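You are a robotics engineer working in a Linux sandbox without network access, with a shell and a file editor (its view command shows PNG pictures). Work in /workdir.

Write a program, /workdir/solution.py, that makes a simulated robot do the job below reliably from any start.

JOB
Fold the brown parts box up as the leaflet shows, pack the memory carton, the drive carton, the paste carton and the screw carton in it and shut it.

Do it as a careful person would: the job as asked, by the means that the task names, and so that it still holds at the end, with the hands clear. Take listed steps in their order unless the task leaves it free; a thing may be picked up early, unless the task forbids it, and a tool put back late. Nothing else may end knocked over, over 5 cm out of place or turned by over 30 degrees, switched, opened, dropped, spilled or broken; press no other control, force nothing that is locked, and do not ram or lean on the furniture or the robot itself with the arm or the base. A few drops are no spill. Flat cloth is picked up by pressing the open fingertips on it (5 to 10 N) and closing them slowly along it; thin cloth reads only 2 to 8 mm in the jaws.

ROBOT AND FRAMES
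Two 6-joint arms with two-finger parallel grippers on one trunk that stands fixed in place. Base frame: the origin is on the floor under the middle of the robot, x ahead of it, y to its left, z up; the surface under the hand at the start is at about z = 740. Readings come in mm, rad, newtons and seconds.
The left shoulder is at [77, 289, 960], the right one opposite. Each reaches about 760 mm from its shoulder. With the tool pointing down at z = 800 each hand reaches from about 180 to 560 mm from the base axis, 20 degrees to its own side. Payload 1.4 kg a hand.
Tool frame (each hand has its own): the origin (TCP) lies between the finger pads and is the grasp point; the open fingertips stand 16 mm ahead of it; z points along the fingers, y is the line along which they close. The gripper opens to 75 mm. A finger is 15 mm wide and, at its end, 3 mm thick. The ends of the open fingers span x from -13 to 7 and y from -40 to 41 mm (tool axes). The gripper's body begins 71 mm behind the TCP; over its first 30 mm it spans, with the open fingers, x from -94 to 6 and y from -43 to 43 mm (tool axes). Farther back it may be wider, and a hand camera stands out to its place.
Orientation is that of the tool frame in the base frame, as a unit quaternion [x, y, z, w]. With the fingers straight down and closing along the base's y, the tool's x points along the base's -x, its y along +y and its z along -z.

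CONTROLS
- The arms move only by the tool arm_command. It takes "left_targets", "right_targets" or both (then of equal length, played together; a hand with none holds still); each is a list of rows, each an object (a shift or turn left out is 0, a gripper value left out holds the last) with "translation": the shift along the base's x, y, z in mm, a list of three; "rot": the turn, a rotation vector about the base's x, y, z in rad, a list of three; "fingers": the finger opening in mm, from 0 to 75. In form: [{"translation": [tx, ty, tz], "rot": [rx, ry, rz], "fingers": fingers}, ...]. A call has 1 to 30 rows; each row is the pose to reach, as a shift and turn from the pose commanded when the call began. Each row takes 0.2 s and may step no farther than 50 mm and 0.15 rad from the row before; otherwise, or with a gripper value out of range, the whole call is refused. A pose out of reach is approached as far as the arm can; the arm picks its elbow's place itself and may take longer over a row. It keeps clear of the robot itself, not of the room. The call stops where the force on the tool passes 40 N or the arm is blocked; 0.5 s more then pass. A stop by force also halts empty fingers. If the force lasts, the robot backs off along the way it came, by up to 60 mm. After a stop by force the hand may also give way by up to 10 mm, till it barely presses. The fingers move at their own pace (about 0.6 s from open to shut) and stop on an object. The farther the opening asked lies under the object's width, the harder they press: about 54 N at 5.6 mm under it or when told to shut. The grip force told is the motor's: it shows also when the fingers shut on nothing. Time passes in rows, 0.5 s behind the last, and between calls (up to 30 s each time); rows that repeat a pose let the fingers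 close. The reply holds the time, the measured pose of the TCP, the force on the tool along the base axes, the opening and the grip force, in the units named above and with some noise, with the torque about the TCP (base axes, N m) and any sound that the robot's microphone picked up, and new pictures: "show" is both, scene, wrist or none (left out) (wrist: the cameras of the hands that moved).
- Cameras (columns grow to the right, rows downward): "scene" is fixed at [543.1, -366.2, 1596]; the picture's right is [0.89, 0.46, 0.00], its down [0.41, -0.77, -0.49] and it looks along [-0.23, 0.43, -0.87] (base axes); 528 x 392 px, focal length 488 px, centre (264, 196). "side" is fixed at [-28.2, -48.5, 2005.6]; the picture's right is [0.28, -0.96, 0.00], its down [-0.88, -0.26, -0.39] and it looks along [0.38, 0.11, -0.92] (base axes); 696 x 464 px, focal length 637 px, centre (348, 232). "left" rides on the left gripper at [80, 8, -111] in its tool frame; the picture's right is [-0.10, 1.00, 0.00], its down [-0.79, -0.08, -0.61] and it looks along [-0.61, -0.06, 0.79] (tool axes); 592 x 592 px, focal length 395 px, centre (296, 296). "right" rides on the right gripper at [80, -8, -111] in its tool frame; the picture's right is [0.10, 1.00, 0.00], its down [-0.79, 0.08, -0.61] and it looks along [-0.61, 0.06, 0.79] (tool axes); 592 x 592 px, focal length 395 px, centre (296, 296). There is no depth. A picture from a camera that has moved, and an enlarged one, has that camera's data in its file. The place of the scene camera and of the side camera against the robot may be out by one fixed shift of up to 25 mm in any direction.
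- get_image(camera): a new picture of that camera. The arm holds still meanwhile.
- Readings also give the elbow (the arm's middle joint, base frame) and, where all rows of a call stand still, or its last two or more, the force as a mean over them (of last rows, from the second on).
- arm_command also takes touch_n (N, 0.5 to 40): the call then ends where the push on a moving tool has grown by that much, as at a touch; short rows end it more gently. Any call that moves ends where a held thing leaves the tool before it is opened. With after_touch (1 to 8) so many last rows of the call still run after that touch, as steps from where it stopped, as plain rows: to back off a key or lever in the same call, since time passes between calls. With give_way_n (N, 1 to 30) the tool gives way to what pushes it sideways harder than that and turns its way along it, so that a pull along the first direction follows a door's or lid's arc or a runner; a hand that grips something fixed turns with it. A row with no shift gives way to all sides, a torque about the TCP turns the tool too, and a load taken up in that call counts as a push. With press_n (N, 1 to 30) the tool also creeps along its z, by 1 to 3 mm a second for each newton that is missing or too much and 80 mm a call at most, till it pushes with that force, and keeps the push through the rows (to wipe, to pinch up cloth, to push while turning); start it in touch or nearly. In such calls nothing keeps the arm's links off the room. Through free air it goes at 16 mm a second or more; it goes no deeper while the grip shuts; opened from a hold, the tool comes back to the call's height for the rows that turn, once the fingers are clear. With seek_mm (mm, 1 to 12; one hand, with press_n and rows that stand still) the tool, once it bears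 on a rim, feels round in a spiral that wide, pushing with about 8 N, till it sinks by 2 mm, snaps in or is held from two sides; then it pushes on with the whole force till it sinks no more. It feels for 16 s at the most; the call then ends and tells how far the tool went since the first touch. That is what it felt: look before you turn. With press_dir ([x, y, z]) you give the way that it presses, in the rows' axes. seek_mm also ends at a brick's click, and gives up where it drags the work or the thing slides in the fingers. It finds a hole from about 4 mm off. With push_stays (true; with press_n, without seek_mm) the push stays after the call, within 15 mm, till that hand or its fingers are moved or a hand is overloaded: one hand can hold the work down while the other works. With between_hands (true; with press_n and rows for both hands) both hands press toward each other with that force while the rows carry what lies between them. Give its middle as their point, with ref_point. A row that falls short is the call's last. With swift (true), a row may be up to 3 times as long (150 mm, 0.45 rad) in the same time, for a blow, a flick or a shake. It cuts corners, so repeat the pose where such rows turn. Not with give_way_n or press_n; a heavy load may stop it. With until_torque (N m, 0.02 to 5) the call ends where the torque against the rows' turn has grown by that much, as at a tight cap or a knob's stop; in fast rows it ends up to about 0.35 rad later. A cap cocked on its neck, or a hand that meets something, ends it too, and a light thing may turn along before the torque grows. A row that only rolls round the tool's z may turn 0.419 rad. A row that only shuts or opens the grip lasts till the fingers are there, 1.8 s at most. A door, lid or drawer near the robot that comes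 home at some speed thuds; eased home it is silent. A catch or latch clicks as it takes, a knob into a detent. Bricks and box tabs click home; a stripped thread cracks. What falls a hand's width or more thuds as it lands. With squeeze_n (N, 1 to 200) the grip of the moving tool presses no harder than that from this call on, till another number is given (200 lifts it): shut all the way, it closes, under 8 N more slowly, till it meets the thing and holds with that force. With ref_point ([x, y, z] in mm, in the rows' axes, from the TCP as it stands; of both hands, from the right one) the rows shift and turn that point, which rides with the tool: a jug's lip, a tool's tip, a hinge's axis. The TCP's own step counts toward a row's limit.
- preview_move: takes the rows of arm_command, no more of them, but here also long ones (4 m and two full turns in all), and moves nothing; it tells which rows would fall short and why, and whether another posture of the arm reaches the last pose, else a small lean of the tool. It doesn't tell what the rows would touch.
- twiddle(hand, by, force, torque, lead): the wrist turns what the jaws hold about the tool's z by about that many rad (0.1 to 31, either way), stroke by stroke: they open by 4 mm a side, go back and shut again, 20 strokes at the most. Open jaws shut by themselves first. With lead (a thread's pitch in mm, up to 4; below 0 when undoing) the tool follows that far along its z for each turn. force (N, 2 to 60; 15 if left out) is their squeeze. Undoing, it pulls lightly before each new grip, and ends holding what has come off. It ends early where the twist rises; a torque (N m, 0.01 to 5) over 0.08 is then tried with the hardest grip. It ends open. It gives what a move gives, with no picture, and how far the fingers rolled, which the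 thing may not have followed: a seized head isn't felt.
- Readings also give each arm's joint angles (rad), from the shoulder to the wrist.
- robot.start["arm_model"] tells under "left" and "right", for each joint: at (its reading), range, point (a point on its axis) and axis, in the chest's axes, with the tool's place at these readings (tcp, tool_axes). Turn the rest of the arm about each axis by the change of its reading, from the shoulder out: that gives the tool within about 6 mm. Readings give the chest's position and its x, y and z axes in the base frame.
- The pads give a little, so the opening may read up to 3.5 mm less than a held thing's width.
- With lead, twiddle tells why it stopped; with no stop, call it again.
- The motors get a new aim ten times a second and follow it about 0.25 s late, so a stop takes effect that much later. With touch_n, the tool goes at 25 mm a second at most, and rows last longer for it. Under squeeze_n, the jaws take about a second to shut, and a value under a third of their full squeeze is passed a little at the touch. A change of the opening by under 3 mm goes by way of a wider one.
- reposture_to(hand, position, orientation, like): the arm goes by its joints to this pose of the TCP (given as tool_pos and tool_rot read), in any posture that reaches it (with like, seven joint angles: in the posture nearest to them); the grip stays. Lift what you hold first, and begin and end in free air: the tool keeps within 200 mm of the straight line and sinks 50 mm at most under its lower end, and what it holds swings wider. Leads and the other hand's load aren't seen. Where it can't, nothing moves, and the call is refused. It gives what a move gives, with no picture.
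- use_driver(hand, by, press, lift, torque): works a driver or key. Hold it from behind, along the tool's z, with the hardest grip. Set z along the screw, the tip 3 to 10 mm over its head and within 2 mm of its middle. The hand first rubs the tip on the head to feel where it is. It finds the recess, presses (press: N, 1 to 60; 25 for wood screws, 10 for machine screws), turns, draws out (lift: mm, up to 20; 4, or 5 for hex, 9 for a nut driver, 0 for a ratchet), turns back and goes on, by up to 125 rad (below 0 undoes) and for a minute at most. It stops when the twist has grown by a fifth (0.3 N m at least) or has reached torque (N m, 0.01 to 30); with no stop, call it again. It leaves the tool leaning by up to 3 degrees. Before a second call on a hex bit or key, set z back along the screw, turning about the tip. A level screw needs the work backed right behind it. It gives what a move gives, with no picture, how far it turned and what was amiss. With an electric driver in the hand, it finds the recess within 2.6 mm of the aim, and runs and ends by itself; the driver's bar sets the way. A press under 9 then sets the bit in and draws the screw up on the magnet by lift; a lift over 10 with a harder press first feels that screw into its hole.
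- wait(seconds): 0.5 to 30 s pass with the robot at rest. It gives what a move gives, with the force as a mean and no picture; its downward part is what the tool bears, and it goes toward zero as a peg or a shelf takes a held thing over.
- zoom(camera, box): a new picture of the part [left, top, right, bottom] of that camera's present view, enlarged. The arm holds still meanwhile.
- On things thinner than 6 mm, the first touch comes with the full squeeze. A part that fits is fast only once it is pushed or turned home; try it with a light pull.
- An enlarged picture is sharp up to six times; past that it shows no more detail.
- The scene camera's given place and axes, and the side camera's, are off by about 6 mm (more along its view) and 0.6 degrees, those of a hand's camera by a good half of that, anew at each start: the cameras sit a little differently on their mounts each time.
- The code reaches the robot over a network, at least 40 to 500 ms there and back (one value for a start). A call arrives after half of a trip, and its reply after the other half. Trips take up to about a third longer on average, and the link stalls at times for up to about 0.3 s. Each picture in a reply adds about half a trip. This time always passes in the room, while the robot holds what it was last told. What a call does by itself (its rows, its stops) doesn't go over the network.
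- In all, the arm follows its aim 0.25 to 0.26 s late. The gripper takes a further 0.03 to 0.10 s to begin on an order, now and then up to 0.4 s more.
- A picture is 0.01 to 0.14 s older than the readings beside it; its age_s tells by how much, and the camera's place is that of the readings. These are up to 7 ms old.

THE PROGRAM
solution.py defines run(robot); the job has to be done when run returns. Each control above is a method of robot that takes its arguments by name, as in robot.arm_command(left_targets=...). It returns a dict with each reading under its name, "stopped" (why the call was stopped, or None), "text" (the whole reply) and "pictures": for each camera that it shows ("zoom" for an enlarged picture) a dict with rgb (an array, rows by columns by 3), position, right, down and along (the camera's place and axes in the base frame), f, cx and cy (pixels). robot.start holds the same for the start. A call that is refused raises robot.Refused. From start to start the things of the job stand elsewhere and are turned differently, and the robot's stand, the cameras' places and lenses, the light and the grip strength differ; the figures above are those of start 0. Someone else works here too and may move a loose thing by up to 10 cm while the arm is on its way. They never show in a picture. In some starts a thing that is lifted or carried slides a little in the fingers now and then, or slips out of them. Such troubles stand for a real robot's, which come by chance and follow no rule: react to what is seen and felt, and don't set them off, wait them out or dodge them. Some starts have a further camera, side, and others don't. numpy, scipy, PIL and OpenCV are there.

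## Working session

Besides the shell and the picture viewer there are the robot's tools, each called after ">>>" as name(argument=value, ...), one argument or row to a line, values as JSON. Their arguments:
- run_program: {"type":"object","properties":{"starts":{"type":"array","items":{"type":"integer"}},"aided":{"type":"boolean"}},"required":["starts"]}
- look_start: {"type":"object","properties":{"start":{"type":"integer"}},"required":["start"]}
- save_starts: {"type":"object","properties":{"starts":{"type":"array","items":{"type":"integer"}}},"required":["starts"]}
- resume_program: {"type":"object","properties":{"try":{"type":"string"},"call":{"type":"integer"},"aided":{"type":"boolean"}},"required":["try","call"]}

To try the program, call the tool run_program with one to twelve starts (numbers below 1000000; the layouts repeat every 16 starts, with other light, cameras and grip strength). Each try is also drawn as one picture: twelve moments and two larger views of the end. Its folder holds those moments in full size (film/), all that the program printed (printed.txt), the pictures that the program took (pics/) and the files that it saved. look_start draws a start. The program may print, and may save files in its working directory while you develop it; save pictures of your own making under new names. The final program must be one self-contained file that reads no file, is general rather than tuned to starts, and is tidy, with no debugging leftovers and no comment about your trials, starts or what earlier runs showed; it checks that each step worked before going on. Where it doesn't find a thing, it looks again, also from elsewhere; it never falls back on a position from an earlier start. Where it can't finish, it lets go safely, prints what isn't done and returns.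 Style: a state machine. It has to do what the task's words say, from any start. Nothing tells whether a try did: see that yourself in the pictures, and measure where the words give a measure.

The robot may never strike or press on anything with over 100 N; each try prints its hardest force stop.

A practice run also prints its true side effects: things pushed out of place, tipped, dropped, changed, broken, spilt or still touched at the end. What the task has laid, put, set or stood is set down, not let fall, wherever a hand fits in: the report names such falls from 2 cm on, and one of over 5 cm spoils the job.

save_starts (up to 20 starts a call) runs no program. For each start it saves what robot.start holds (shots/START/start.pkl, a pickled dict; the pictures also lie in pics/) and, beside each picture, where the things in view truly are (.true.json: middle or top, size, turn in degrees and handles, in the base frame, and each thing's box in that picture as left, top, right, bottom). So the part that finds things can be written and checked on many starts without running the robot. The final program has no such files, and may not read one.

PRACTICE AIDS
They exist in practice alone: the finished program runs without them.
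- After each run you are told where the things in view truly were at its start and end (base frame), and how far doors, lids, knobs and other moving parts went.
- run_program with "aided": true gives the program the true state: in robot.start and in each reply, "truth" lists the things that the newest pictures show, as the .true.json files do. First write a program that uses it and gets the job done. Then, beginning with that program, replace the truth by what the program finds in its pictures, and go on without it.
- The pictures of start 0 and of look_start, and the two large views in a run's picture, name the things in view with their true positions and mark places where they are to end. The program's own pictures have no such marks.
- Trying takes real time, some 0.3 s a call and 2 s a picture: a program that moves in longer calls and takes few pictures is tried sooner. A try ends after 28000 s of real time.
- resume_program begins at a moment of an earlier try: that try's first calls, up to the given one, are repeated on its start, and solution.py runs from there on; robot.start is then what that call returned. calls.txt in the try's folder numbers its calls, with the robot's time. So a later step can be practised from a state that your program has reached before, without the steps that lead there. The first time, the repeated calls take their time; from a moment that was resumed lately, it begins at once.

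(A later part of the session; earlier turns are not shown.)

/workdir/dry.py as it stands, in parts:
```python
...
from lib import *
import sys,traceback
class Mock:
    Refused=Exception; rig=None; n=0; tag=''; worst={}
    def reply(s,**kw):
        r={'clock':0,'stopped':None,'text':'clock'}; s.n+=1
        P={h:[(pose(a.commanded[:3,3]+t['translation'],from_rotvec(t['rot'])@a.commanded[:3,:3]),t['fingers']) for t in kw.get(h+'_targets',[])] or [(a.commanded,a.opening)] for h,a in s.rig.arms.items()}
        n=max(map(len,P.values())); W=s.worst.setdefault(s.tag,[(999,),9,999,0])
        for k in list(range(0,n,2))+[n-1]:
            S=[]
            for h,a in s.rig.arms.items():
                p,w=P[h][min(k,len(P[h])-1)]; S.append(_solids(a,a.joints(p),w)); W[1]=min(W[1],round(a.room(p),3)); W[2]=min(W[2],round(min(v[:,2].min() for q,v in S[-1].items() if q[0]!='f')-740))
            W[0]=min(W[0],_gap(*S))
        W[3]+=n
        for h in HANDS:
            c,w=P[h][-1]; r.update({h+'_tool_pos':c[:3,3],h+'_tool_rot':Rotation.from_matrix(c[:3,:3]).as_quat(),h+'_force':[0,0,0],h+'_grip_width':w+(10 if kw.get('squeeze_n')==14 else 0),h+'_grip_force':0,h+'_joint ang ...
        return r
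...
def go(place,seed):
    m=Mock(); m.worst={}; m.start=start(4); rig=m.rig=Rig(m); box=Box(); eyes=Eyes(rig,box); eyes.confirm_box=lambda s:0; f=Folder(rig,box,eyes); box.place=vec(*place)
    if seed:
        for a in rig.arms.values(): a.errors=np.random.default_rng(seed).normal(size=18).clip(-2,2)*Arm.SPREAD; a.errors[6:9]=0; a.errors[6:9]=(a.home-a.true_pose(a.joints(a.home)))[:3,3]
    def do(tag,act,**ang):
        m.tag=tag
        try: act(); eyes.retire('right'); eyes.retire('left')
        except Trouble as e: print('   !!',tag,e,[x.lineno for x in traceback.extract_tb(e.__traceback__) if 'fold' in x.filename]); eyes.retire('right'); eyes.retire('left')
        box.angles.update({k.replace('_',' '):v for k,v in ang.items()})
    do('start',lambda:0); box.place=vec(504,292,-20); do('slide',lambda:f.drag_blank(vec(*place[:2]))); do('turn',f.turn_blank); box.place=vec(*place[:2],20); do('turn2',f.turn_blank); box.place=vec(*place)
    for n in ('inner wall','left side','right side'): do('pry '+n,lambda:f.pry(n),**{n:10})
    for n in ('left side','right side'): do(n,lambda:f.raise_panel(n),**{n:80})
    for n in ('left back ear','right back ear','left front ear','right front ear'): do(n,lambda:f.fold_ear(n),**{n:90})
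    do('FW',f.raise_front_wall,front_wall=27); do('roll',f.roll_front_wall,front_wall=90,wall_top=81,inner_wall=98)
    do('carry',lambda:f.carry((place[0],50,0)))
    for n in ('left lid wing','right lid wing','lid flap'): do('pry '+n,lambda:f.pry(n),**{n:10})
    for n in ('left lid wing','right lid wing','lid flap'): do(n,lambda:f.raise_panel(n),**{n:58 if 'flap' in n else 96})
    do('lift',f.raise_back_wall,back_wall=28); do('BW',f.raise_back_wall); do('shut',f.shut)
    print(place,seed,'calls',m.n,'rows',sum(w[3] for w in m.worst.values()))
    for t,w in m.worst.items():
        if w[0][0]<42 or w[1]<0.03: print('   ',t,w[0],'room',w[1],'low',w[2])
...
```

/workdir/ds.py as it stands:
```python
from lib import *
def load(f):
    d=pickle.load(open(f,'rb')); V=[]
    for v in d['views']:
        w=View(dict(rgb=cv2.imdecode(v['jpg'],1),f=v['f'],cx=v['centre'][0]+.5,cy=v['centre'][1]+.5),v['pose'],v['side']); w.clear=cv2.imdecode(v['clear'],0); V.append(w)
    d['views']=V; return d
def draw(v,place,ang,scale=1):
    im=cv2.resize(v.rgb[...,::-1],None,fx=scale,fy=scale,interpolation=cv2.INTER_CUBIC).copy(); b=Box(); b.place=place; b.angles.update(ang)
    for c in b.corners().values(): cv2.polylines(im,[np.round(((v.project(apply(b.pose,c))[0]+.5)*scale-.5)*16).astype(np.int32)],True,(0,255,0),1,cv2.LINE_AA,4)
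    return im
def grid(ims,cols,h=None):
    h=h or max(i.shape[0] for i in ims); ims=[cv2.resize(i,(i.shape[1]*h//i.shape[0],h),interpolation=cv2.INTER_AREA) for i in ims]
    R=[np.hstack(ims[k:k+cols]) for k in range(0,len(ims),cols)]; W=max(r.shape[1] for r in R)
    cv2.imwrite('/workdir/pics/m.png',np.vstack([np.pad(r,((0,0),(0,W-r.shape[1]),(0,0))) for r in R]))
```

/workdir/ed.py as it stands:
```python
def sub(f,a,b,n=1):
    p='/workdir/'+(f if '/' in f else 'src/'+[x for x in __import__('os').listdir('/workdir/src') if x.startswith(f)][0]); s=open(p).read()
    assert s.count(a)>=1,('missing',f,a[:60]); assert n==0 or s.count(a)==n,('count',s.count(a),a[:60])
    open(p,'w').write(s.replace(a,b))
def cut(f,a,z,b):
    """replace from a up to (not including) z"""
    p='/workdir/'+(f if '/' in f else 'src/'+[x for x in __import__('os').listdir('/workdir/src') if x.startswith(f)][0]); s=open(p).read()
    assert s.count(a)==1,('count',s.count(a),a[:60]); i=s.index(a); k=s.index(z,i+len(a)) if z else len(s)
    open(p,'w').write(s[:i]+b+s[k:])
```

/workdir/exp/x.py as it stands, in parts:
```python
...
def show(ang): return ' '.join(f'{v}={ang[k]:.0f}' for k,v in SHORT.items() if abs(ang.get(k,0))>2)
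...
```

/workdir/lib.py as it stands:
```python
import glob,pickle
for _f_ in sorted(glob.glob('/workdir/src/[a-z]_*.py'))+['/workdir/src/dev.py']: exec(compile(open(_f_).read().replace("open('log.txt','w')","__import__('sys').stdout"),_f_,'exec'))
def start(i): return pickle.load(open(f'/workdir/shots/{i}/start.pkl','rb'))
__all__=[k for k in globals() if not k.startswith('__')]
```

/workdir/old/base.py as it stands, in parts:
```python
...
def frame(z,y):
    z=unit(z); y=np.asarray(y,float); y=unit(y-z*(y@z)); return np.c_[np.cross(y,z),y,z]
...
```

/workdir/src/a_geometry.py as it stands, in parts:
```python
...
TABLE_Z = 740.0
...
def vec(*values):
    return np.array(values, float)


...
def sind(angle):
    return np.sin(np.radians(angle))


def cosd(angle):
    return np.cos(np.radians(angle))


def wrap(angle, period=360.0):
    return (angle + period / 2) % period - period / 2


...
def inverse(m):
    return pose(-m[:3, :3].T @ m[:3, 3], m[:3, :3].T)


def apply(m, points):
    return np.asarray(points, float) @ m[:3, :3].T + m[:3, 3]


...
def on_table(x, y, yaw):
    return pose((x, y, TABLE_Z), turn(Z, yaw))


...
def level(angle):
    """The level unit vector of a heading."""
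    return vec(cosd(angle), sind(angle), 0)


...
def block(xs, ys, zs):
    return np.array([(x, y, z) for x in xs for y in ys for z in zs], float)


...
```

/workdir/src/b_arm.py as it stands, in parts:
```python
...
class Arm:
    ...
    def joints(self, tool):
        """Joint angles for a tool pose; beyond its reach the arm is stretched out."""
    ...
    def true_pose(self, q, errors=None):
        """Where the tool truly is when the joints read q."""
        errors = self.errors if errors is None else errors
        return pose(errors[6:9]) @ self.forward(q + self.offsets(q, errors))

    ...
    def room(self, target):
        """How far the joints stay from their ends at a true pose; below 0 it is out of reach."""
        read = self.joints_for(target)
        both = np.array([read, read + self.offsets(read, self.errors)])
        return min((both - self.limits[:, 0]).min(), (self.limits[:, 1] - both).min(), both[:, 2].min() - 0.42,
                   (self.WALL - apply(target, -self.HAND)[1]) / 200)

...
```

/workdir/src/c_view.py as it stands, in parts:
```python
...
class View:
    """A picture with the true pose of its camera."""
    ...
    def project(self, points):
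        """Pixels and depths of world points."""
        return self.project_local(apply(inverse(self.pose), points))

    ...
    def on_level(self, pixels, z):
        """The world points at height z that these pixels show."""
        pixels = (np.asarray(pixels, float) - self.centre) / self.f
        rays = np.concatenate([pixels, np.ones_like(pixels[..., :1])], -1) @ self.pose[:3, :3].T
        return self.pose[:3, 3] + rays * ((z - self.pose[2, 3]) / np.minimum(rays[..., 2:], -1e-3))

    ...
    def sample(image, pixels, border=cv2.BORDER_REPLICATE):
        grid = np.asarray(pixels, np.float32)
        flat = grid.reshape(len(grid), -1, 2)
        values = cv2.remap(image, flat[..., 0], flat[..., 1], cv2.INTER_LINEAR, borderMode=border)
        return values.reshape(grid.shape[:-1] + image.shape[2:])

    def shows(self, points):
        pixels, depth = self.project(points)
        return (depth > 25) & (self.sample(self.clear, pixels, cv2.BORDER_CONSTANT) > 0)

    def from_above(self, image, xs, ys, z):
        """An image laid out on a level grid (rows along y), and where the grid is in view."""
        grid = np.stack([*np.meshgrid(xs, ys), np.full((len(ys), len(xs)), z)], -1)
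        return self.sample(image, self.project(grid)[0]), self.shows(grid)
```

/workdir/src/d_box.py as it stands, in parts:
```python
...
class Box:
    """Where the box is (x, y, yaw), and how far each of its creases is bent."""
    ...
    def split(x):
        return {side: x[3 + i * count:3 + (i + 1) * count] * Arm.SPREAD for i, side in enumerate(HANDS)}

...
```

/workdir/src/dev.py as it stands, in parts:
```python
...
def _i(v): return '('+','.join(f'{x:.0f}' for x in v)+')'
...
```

```bash
cd /workdir && cat > errs.py <<'E'
import glob,pickle,zlib,re,numpy as np
E={}
def find(o):
    if isinstance(o,tuple) and o and isinstance(o[0],str) and o[0]=='obj':
        if o[1]=='Arm': yield o[3]['side'],o[3]['errors']
        else: yield from find(o[3])
    elif isinstance(o,dict):
        for v in o.values(): yield from find(v)
for r in sorted(glob.glob('runs/0[6-9]*')+glob.glob('runs/1*')):
    F=sorted(glob.glob(r+'/state_*.pkl'),key=lambda f:int(re.findall(r'\d+',f)[-1]))
    if F and int(r[5:8])>=68:
        try: E[int(r.split('start')[1])]=dict(find(pickle.loads(zlib.decompress(open(F[-1],'rb').read()))[0]))
        except Exception as x: pass
pickle.dump(E,open('errors.pkl','wb'))
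for k,v in E.items(): print(k,*[np.round(e[3:9]).astype(int) for e in v.values()])
E
python3 errs.py; python3 - <<'E'
from ed import *
sub('./dry.py',"for k in list(range(0,n,2))+[n-1]:","for k in (list(range(0,n,2))+[n-1])*GAPS:")
sub('./dry.py',"round(a.room(p),3)","round(a.room(a.true_pose(a.joints(p))),3)")
sub('./dry.py',"import sys,traceback\n","import sys,traceback,os\nGAPS=int(os.environ.get('GAPS',0)); ERR=pickle.load(open('errors.pkl','rb'))\n")
cut('./dry.py',"    if seed:\n","    def do(","    if seed is not None:\n        for h,a in rig.arms.items(): a.errors=ERR[seed][h]\n")
sub('./dry.py',"    print(place,seed,'calls',m.n,'rows',sum(w[3] for w in m.worst.values()))\n","    if GAPS: print(place,seed,'calls',m.n,'rows',sum(w[3] for w in m.worst.values()))\n")
sub('./dry.py',"print('   !!',tag,e,","print(place,seed,tag,str(e)[-16:],")
E
OMP_NUM_THREADS=1 python3 dry.py "[(p,s) for s in ERR for p in ((428,150,0),(434,142,3),(434,158,-3))]" 2>&1 | cut -c1-150
```

```text
0 [ 5 -2  2 23 -3 -7] [-1 -2 -2 -3 -3  2]
3 [-1  1 -2  0 -3  0] [ 1  1  3  5 -1  0]
14 [  5   1   0  19 -10  -4] [-1  0 -3  0 -7 -2]
19 [ 0  1 -2  1 -3 -3] [ 0  1  3  5 -1  3]
2 [ -4  -1   1 -13   5  -2] [-2  1  1 -5  5  3]
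4 [ -5   2  -4 -17   4   0] [ 3 -2  3 10 14 -2]
18 [ -4  -1   1 -13   0  -1] [-2  1  1 -5  6 -7]
30 [  5   1   0  17 -13  -5] [-1  0 -2 -2 -9  0]
(434, 142, 3) 3 pry inner wall [455. -19. 735.] [134]
(434, 142, 3) 19 pry inner wall [455. -19. 735.] [134]
(428, 150, 0) 2 pry inner wall [440. -12. 735.] [134]
(434, 142, 3) 2 pry inner wall [438.  58. 900.] [127, 63, 58]
(434, 158, -3) 2 right side [552. 198. 767.] [187, 165, 58]
(428, 150, 0) 4 pry inner wall [428.  -1. 765.] [127, 65]
(434, 142, 3) 4 pry inner wall [437.  59. 899.] [127, 63, 58]
(434, 158, -3) 4 right side [512. 211. 909.] [187, 165, 58]
(434, 142, 3) 18 pry inner wall [440.  58. 900.] [127, 63, 58]
(434, 158, -3) 18 right side [552. 198. 767.] [187, 165, 58]
```

```bash
cd /workdir && OMP_NUM_THREADS=1 python3 - <<'E'
from ds import *
ims=[]; XS=np.arange(180,860,3.); YS=np.arange(-400,300,3.)
for f in ['070_start0','071_start14','071_start19','071_start30','070_start4','071_start18']:
    d=load(glob.glob(f'runs/{f}/d_*_table.pkl')[0])
    for v in d['views'][:2]:
        rgb,seen=v.from_above(v.smooth,XS,YS,740); b,_=v.from_above(v.brown,XS,YS,740)
        ref=np.median(b[seen&(b<.03)]); print(f,round(float(ref),3),end='; ')
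        c=cv2.applyColorMap(np.clip((b-ref+.05)*255/.25,0,255).astype(np.uint8),cv2.COLORMAP_JET)
        ims+=[np.ascontiguousarray((x*seen[...,None]).transpose(1,0,2)[::-1,::-1]) for x in (rgb[...,::-1].astype(np.uint8),c)]
grid(ims,8)
E
```

```text
070_start0 -0.045; 070_start0 -0.045; 071_start14 0.0; 071_start14 0.001; 071_start19 -0.062; 071_start19 -0.061; 071_start30 0.025; 071_start30 0.026; 070_start4 -0.022; 070_start4 -0.021; 071_start18 0.027; 071_start18 0.028; 
```

View /workdir/pics/m.png

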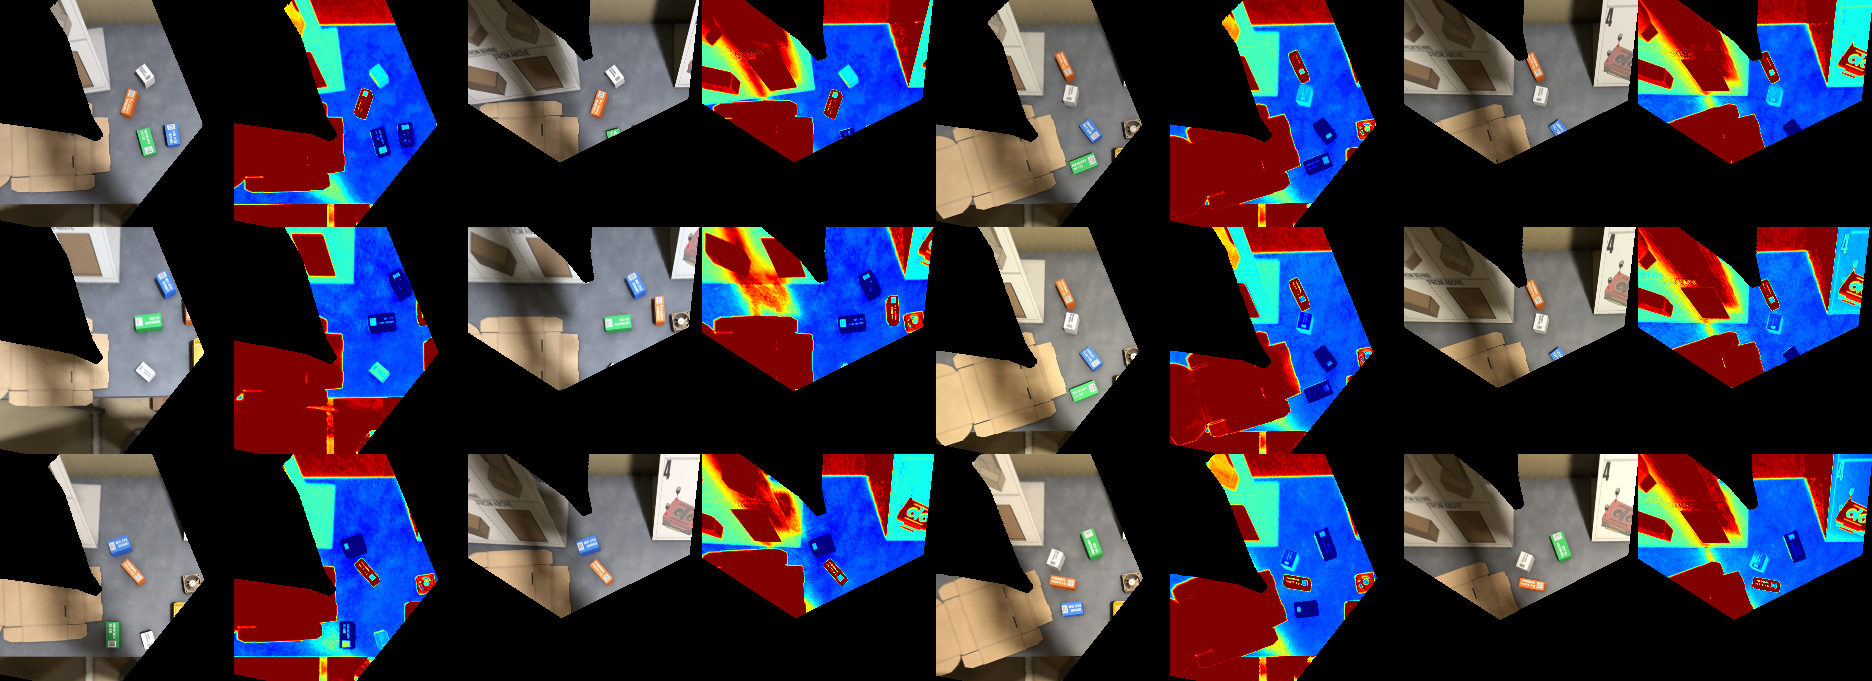

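```bash
cd /workdir/src && mv i_job.py j_job.py && mv g_fold.py h_fold.py && mv f_eyes.py g_eyes.py && cat > f_table.py <<'E'
# ---------------------------------------------------------------- the cartons and the table

BEARINGS = np.array([level(angle)[:2] for angle in range(0, 360, 10)])


def tint(colour, rgb):
    """How strongly each pixel has a colour, from about 0 to 0.3."""
    red, green, blue = cv2.split(rgb / (rgb.sum(2, keepdims=True) + 30))
    return {"green": green - np.maximum(red, blue), "blue": blue - (red + green) / 2 - 0.02,
            "orange": np.minimum(red - green, 2 * (green - blue)) - 0.03, "white": rgb.min(2) / 1000}[colour]


def fit_block(hull, eye, size):
    """Fit a block that rests on the table to its outline, as cast on the table from the eye.
    Returns the misfit and the block's x, y and yaw."""
    yaws = np.arange(0, 180, 1.5)
    axes = np.stack([np.c_[cosd(yaws), sind(yaws)], np.c_[-sind(yaws), cosd(yaws)]], 1)
    corners = (vec((1, 1), (-1, 1), (-1, -1), (1, -1)) * size[:2] / 2) @ axes
    scale = (eye[2] - TABLE_Z) / (eye[2] - TABLE_Z - size[2])
    extent = (hull @ BEARINGS.T).max(0)
    top = (scale * corners @ BEARINGS.T).max(1)
    feet = (corners + (eye[:2] - hull.mean(0)) * (1 - 1 / scale)) @ BEARINGS.T
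    # A side face may be too dark to show.
    outlines = [top, np.maximum(top, feet.max(1))] + [np.maximum(top, feet[:, [k - 1, k]].max(1)) for k in range(4)]
    miss = extent - np.array(outlines)
    middle = miss @ BEARINGS * 2 / len(BEARINGS)
    miss -= middle @ BEARINGS.T
    misfit = np.hypot(miss.std(2), 0.4 * miss.mean(2))
    best = np.unravel_index(misfit.argmin(), misfit.shape)
    return misfit[best], vec(*(eye[:2] + (middle[best] - eye[:2]) / scale), yaws[best[1]])


class Carton:
    """A carton, its place (x, y, yaw) if known, and its slot in the box frame."""

    def __init__(self, name, colour, size, slot):
        self.name, self.colour, self.slot = name, colour, slot
        self.size = vec(*size)  # length, width and height as it rests
        self.rests = [self.size[order] for order in ([0, 1, 2], [0, 2, 1], [1, 2, 0])]
        self.place = None
        self.packed = False

    @property
    def pose(self):
        return on_table(*self.place)

    def gaps(self, points):
        beyond = np.abs(apply(inverse(self.pose), points) - Z * self.size / 2) - self.size / 2
        return np.linalg.norm(beyond.clip(0), axis=-1)

    def footprints(self, places):
        """Points all over the carton's waist, for each of some places."""
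        waist = block(np.linspace(-0.5, 0.5, 7), (-0.5, 0, 0.5), (0.5,)) * self.size
        return np.array([apply(on_table(*place), waist) for place in places])

    def sightings(self, view, centre, reach, cell=1.0):
        """The patches of a view that may be this carton, as (misfit, place, size)."""
        span = np.arange(-reach, reach, cell)
        rgb, seen = view.from_above(view.smooth, centre[0] + span, centre[1] + span, TABLE_Z)
        strength, square = tint(self.colour, rgb), np.ones((3, 3), np.uint8)
        seen[[0, -1]] = seen[:, [0, -1]] = False
        for least in np.arange(0.04, 0.25, 0.015):
            patches = cv2.morphologyEx(((strength > least) & seen).astype(np.uint8), cv2.MORPH_CLOSE, square)
            for contour in cv2.findContours(patches, cv2.RETR_LIST, cv2.CHAIN_APPROX_SIMPLE)[0]:
                hull = cv2.convexHull(contour)
                if not 900 < cv2.contourArea(hull) * cell ** 2 < min(7000, 1.7 * cv2.contourArea(contour) * cell ** 2):
                    continue
                inside = cv2.fillConvexPoly(np.zeros_like(patches), hull, 1)
                ring = cv2.dilate(inside, square, iterations=4) > cv2.dilate(inside, square)
                own, around = np.percentile(strength[inside > 0], 70), np.median(strength[ring])
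                if not seen[ring].all() or own < max(0.08, 1.22 * around):
                    continue
                for doubt, size in zip((0, 0.5, 0.8), self.rests):
                    misfit, place = fit_block(centre[:2] + span[hull[:, 0]], view.pose[:3, 3], size)
                    yield misfit + doubt, place, size

    def find(self, views, centre, reach):
        """Look for the carton within reach of a point. Its place is None if it isn't there."""
        found = [sighting for view in views for sighting in self.sightings(view, centre, reach)]
        self.misfit, self.place, self.size = min(found + [(1.8, None, self.size)], key=lambda sighting: sighting[0])
        return self.place is not None


class Table:
    """Where the table top is bare, but for the box and the cartons, and where its front edge is."""

    CELL = 4.0
    XS, YS = np.arange(160, 880, CELL), np.arange(-420, 300, CELL)
    LOW = 30.0  # what lies in the front part of the table is no higher than this
    FRONT_PART = 285.0  # behind that stand the leaflets

    def __init__(self):
        self.edge = 0.0
        self.bare = np.zeros((len(self.YS), len(self.XS)), np.uint8)
        self.distances = None

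    def cells(self, points):
        return (points[..., :2] - (self.XS[0], self.YS[0])) / self.CELL

    def chart(self, views, known):
        """Take in some views. Known things, each given by its corners, count as bare table."""
        steps = np.zeros(len(self.XS) - 4)
        for view in views:
            layers, seen = view.from_above(np.dstack([view.brown, view.smooth.sum(2)]), self.XS, self.YS, TABLE_Z)
            brown, light = cv2.split(cv2.medianBlur(layers[..., [0, 1, 1]].copy(), 3))[:2]
            grey = seen & (brown < 0.12)
            grey &= np.abs(brown - np.percentile(brown[grey], 35)) < 0.02
            brown, light = brown - np.median(brown[grey]), light / np.median(light[grey])
            # Shadows are warmer than the lit table.
            bare = seen & (brown > -0.04) & (brown < np.interp(light, (0.5, 0.95), (0.11, 0.03))) & (light < 1.35)
            steps += (bare[:, 4:] & (seen & ~bare)[:, :-4]).sum(0) - (bare[:, :-4] & seen[:, 4:]).sum(0)
            self.bare |= bare
            for corners in known:
                if view.shows(corners).any():
                    shade = self.cells(view.on_level(view.project(corners)[0], TABLE_Z))
                    cv2.fillConvexPoly(self.bare, cv2.convexHull(np.round(shade).astype(np.int32)), 1)
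        self.edge = self.edge or self.XS[2 + np.convolve(steps, (1, 2, 2, 2, 1), "same")[:70].argmax()]
        free = cv2.morphologyEx(self.bare, cv2.MORPH_CLOSE, np.ones((5, 5), np.uint8)) * (self.XS > self.edge)
        free = cv2.morphologyEx(free, cv2.MORPH_OPEN, np.ones((7, 7), np.uint8))
        self.distances = self.CELL * np.dstack([cv2.distanceTransform(room, cv2.DIST_L2, 5)
                                                for room in (free, free | (self.XS < self.edge + self.FRONT_PART))])

    def gaps(self, points):
        to_low, to_tall = np.moveaxis(View.sample(self.distances, self.cells(points)), -1, 0)
        return np.minimum(to_tall, np.hypot(to_low, (points[..., 2] - TABLE_Z - self.LOW).clip(0)))

    def lies_behind(self, view, points):
        behind = view.on_level(view.project(points)[0], TABLE_Z)
        return (behind[:, 0] > self.edge + 3) & (behind[:, 1] < 450)


E
cd .. && cat > ttab.py <<'E'
from ds import *
import sys
def cartons(): return [Carton("memory carton","green",(76,38,18),0),Carton("drive carton","blue",(60,36,18),0),Carton("paste carton","orange",(72,26,20),0),Carton("screw carton","white",(46,34,20),0)]
L=pickle.load(open('layouts.pkl','rb')); ims=[]
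for f in sorted(glob.glob(f'runs/{sys.argv[1]}*/d_00[23]*_table.pkl')):
    d=load(f); V=[v for v in d['views'] if v.side]; T=L[int(f.split('start')[1].split('/')[0])%16]; C=cartons(); o=[]; t0=time.time()
    for c in C:
        t=T[c.name]; s=c.name[:3]
        for v in V+[None]:
            if c.find([v] if v else V,vec(510,-110),290):
                if v: s+=f" {c.misfit:.1f}{'!'*(c.size[2]>21)}"+_i([*(c.place[:2]-t['centre'][:2]),wrap(c.place[2]-t['yaw'],180)])
            else: s+=' -'
        o.append(s)
    b=Box(); b.place=d['place']; tb=Table()
    tb.chart(V,[apply(c.pose,block((-.5,.5),(-.5,.5),(0,1))*c.size) for c in C if c.place is not None]+[apply(b.pose,c) for c in b.corners().values()])
    print(f[5:17],tb.edge,f'{time.time()-t0:.1f}s',*o)
    im=np.clip(tb.distances[...,[0,0,1]]*8,0,255).astype(np.uint8); ims.append(np.ascontiguousarray(im.transpose(1,0,2)[::-1,::-1]))
grid(ims,6)
E
sed -i 's/^def load(f):/__all__=None\ndef load(f):/' ds.py && echo "__all__=[k for k in globals() if not k.startswith('__')]" >> ds.py && OMP_NUM_THREADS=1 python3 ttab.py 07
```

```text
Traceback (most recent call last):
  File "/workdir/ttab.py", line 11, in <module>
    if v: s+=f" {c.misfit:.1f}{'!'*(c.size[2]>21)}"+_i([*(c.place[:2]-t['centre'][:2]),wrap(c.place[2]-t['yaw'],180)])
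                               ~~~^^~~~~~~~~~~~~~
TypeError: can't multiply sequence by non-int of type 'numpy.bool'
```

View /workdir/pics/m.png

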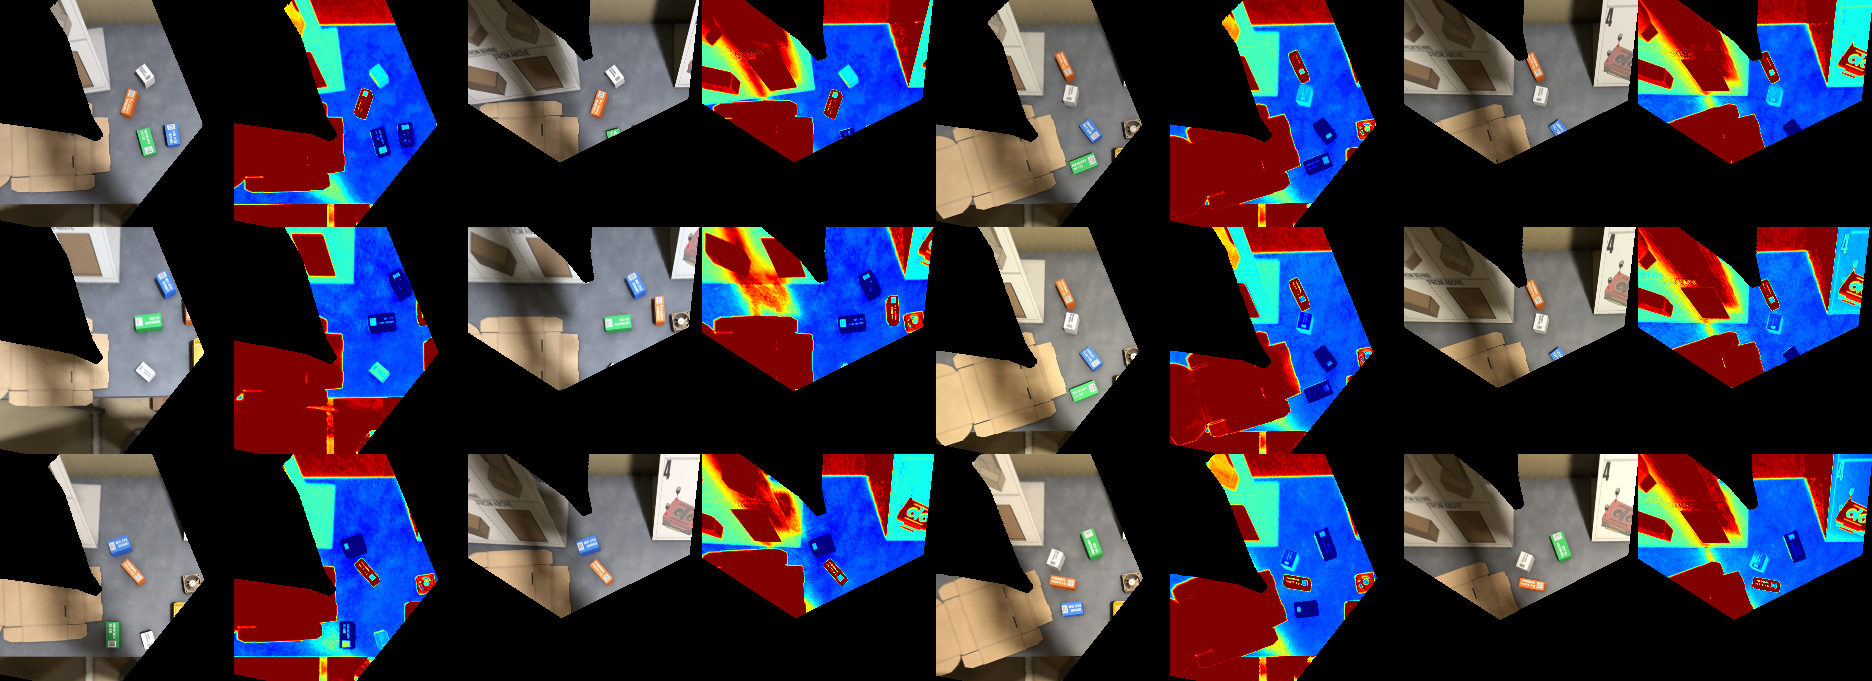

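```bash
cd /workdir && sed -i "s/'!'\*(c.size\[2\]>21)/'!'*int(c.size[2]>21)/" ttab.py && OMP_NUM_THREADS=1 python3 ttab.py 07
```

```text
070_start0/d 244.0 1.3s mem 0.6(-3,-5,0) - dri 0.5(-2,-4,0) - pas 0.8(-5,-5,-2) 0.7(-5,-10,-2) scr 0.5(-5,-4,2) 0.5(-5,-9,2)
070_start14/ 248.0 1.2s mem 0.5(1,-9,2) - dri 0.5(0,-8,2) - pas 0.7(-5,-6,2) - scr 0.7(-4,-8,1) 0.6(-2,-12,-0)
070_start19/ 348.0 1.2s mem 0.8(0,4,1) 0.8(-0,-1,1) dri - 0.4(-1,0,0) pas - 0.9(1,1,2) scr 0.5(2,1,2) -
070_start2/d 252.0 1.3s mem 0.7(2,4,1) 0.6(2,-0,1) dri 0.3(3,2,0) - pas 0.7(2,2,1) 0.6(3,-2,1) scr 0.7(1,2,1) 0.6(2,-3,1)
070_start3/d 348.0 1.2s mem 0.8(0,4,1) 0.7(0,-1,1) dri - 0.4(-0,0,0) pas - 0.7(2,1,2) scr 0.4(2,1,2) -
070_start4/d 248.0 1.3s mem 0.5(0,9,0) - dri 0.6(-2,8,-1) 0.4(1,6,-1) pas 0.7(-1,8,0) 0.6(2,7,0) scr - - -
071_start14/ 248.0 1.1s mem 0.5(-1,-6,2) - dri 0.5(-1,-5,2) - pas 0.7(-6,-3,2) - scr 0.6(-4,-4,1) 0.4(-4,-10,1)
071_start18/ 252.0 1.1s mem 0.5(1,0,1) 0.6(-4,-3,1) dri 0.5(2,-2,0) - pas 0.4(1,-1,1) 0.5(-3,-5,1) scr 0.7(-1,-2,1) 0.9(-3,-6,1)
071_start19/ 348.0 1.1s mem 0.8(1,4,1) 0.8(1,-1,1) dri - 0.4(-0,0,0) pas - 0.9(2,1,2) scr 0.4(3,1,2) -
071_start2/d 252.0 1.3s mem 0.7(1,-0,1) 0.7(-5,-3,1) dri 0.3(2,-1,0) - pas 0.6(1,-1,1) 0.6(-3,-5,1) scr 0.6(-1,-2,-0) 0.6(-5,-6,1)
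071_start3/d 348.0 1.1s mem 0.7(0,3,1) 0.7(0,-1,1) dri - 0.4(-0,-0,0) pas - 0.8(2,1,2) scr 0.4(2,1,2) -
071_start30/ 244.0 1.0s mem 0.5(-2,-8,2) - dri 0.5(-3,-6,2) - pas 0.6(-8,-4,2) - scr 0.6(-7,-6,1) 0.6(-6,-11,1)
```

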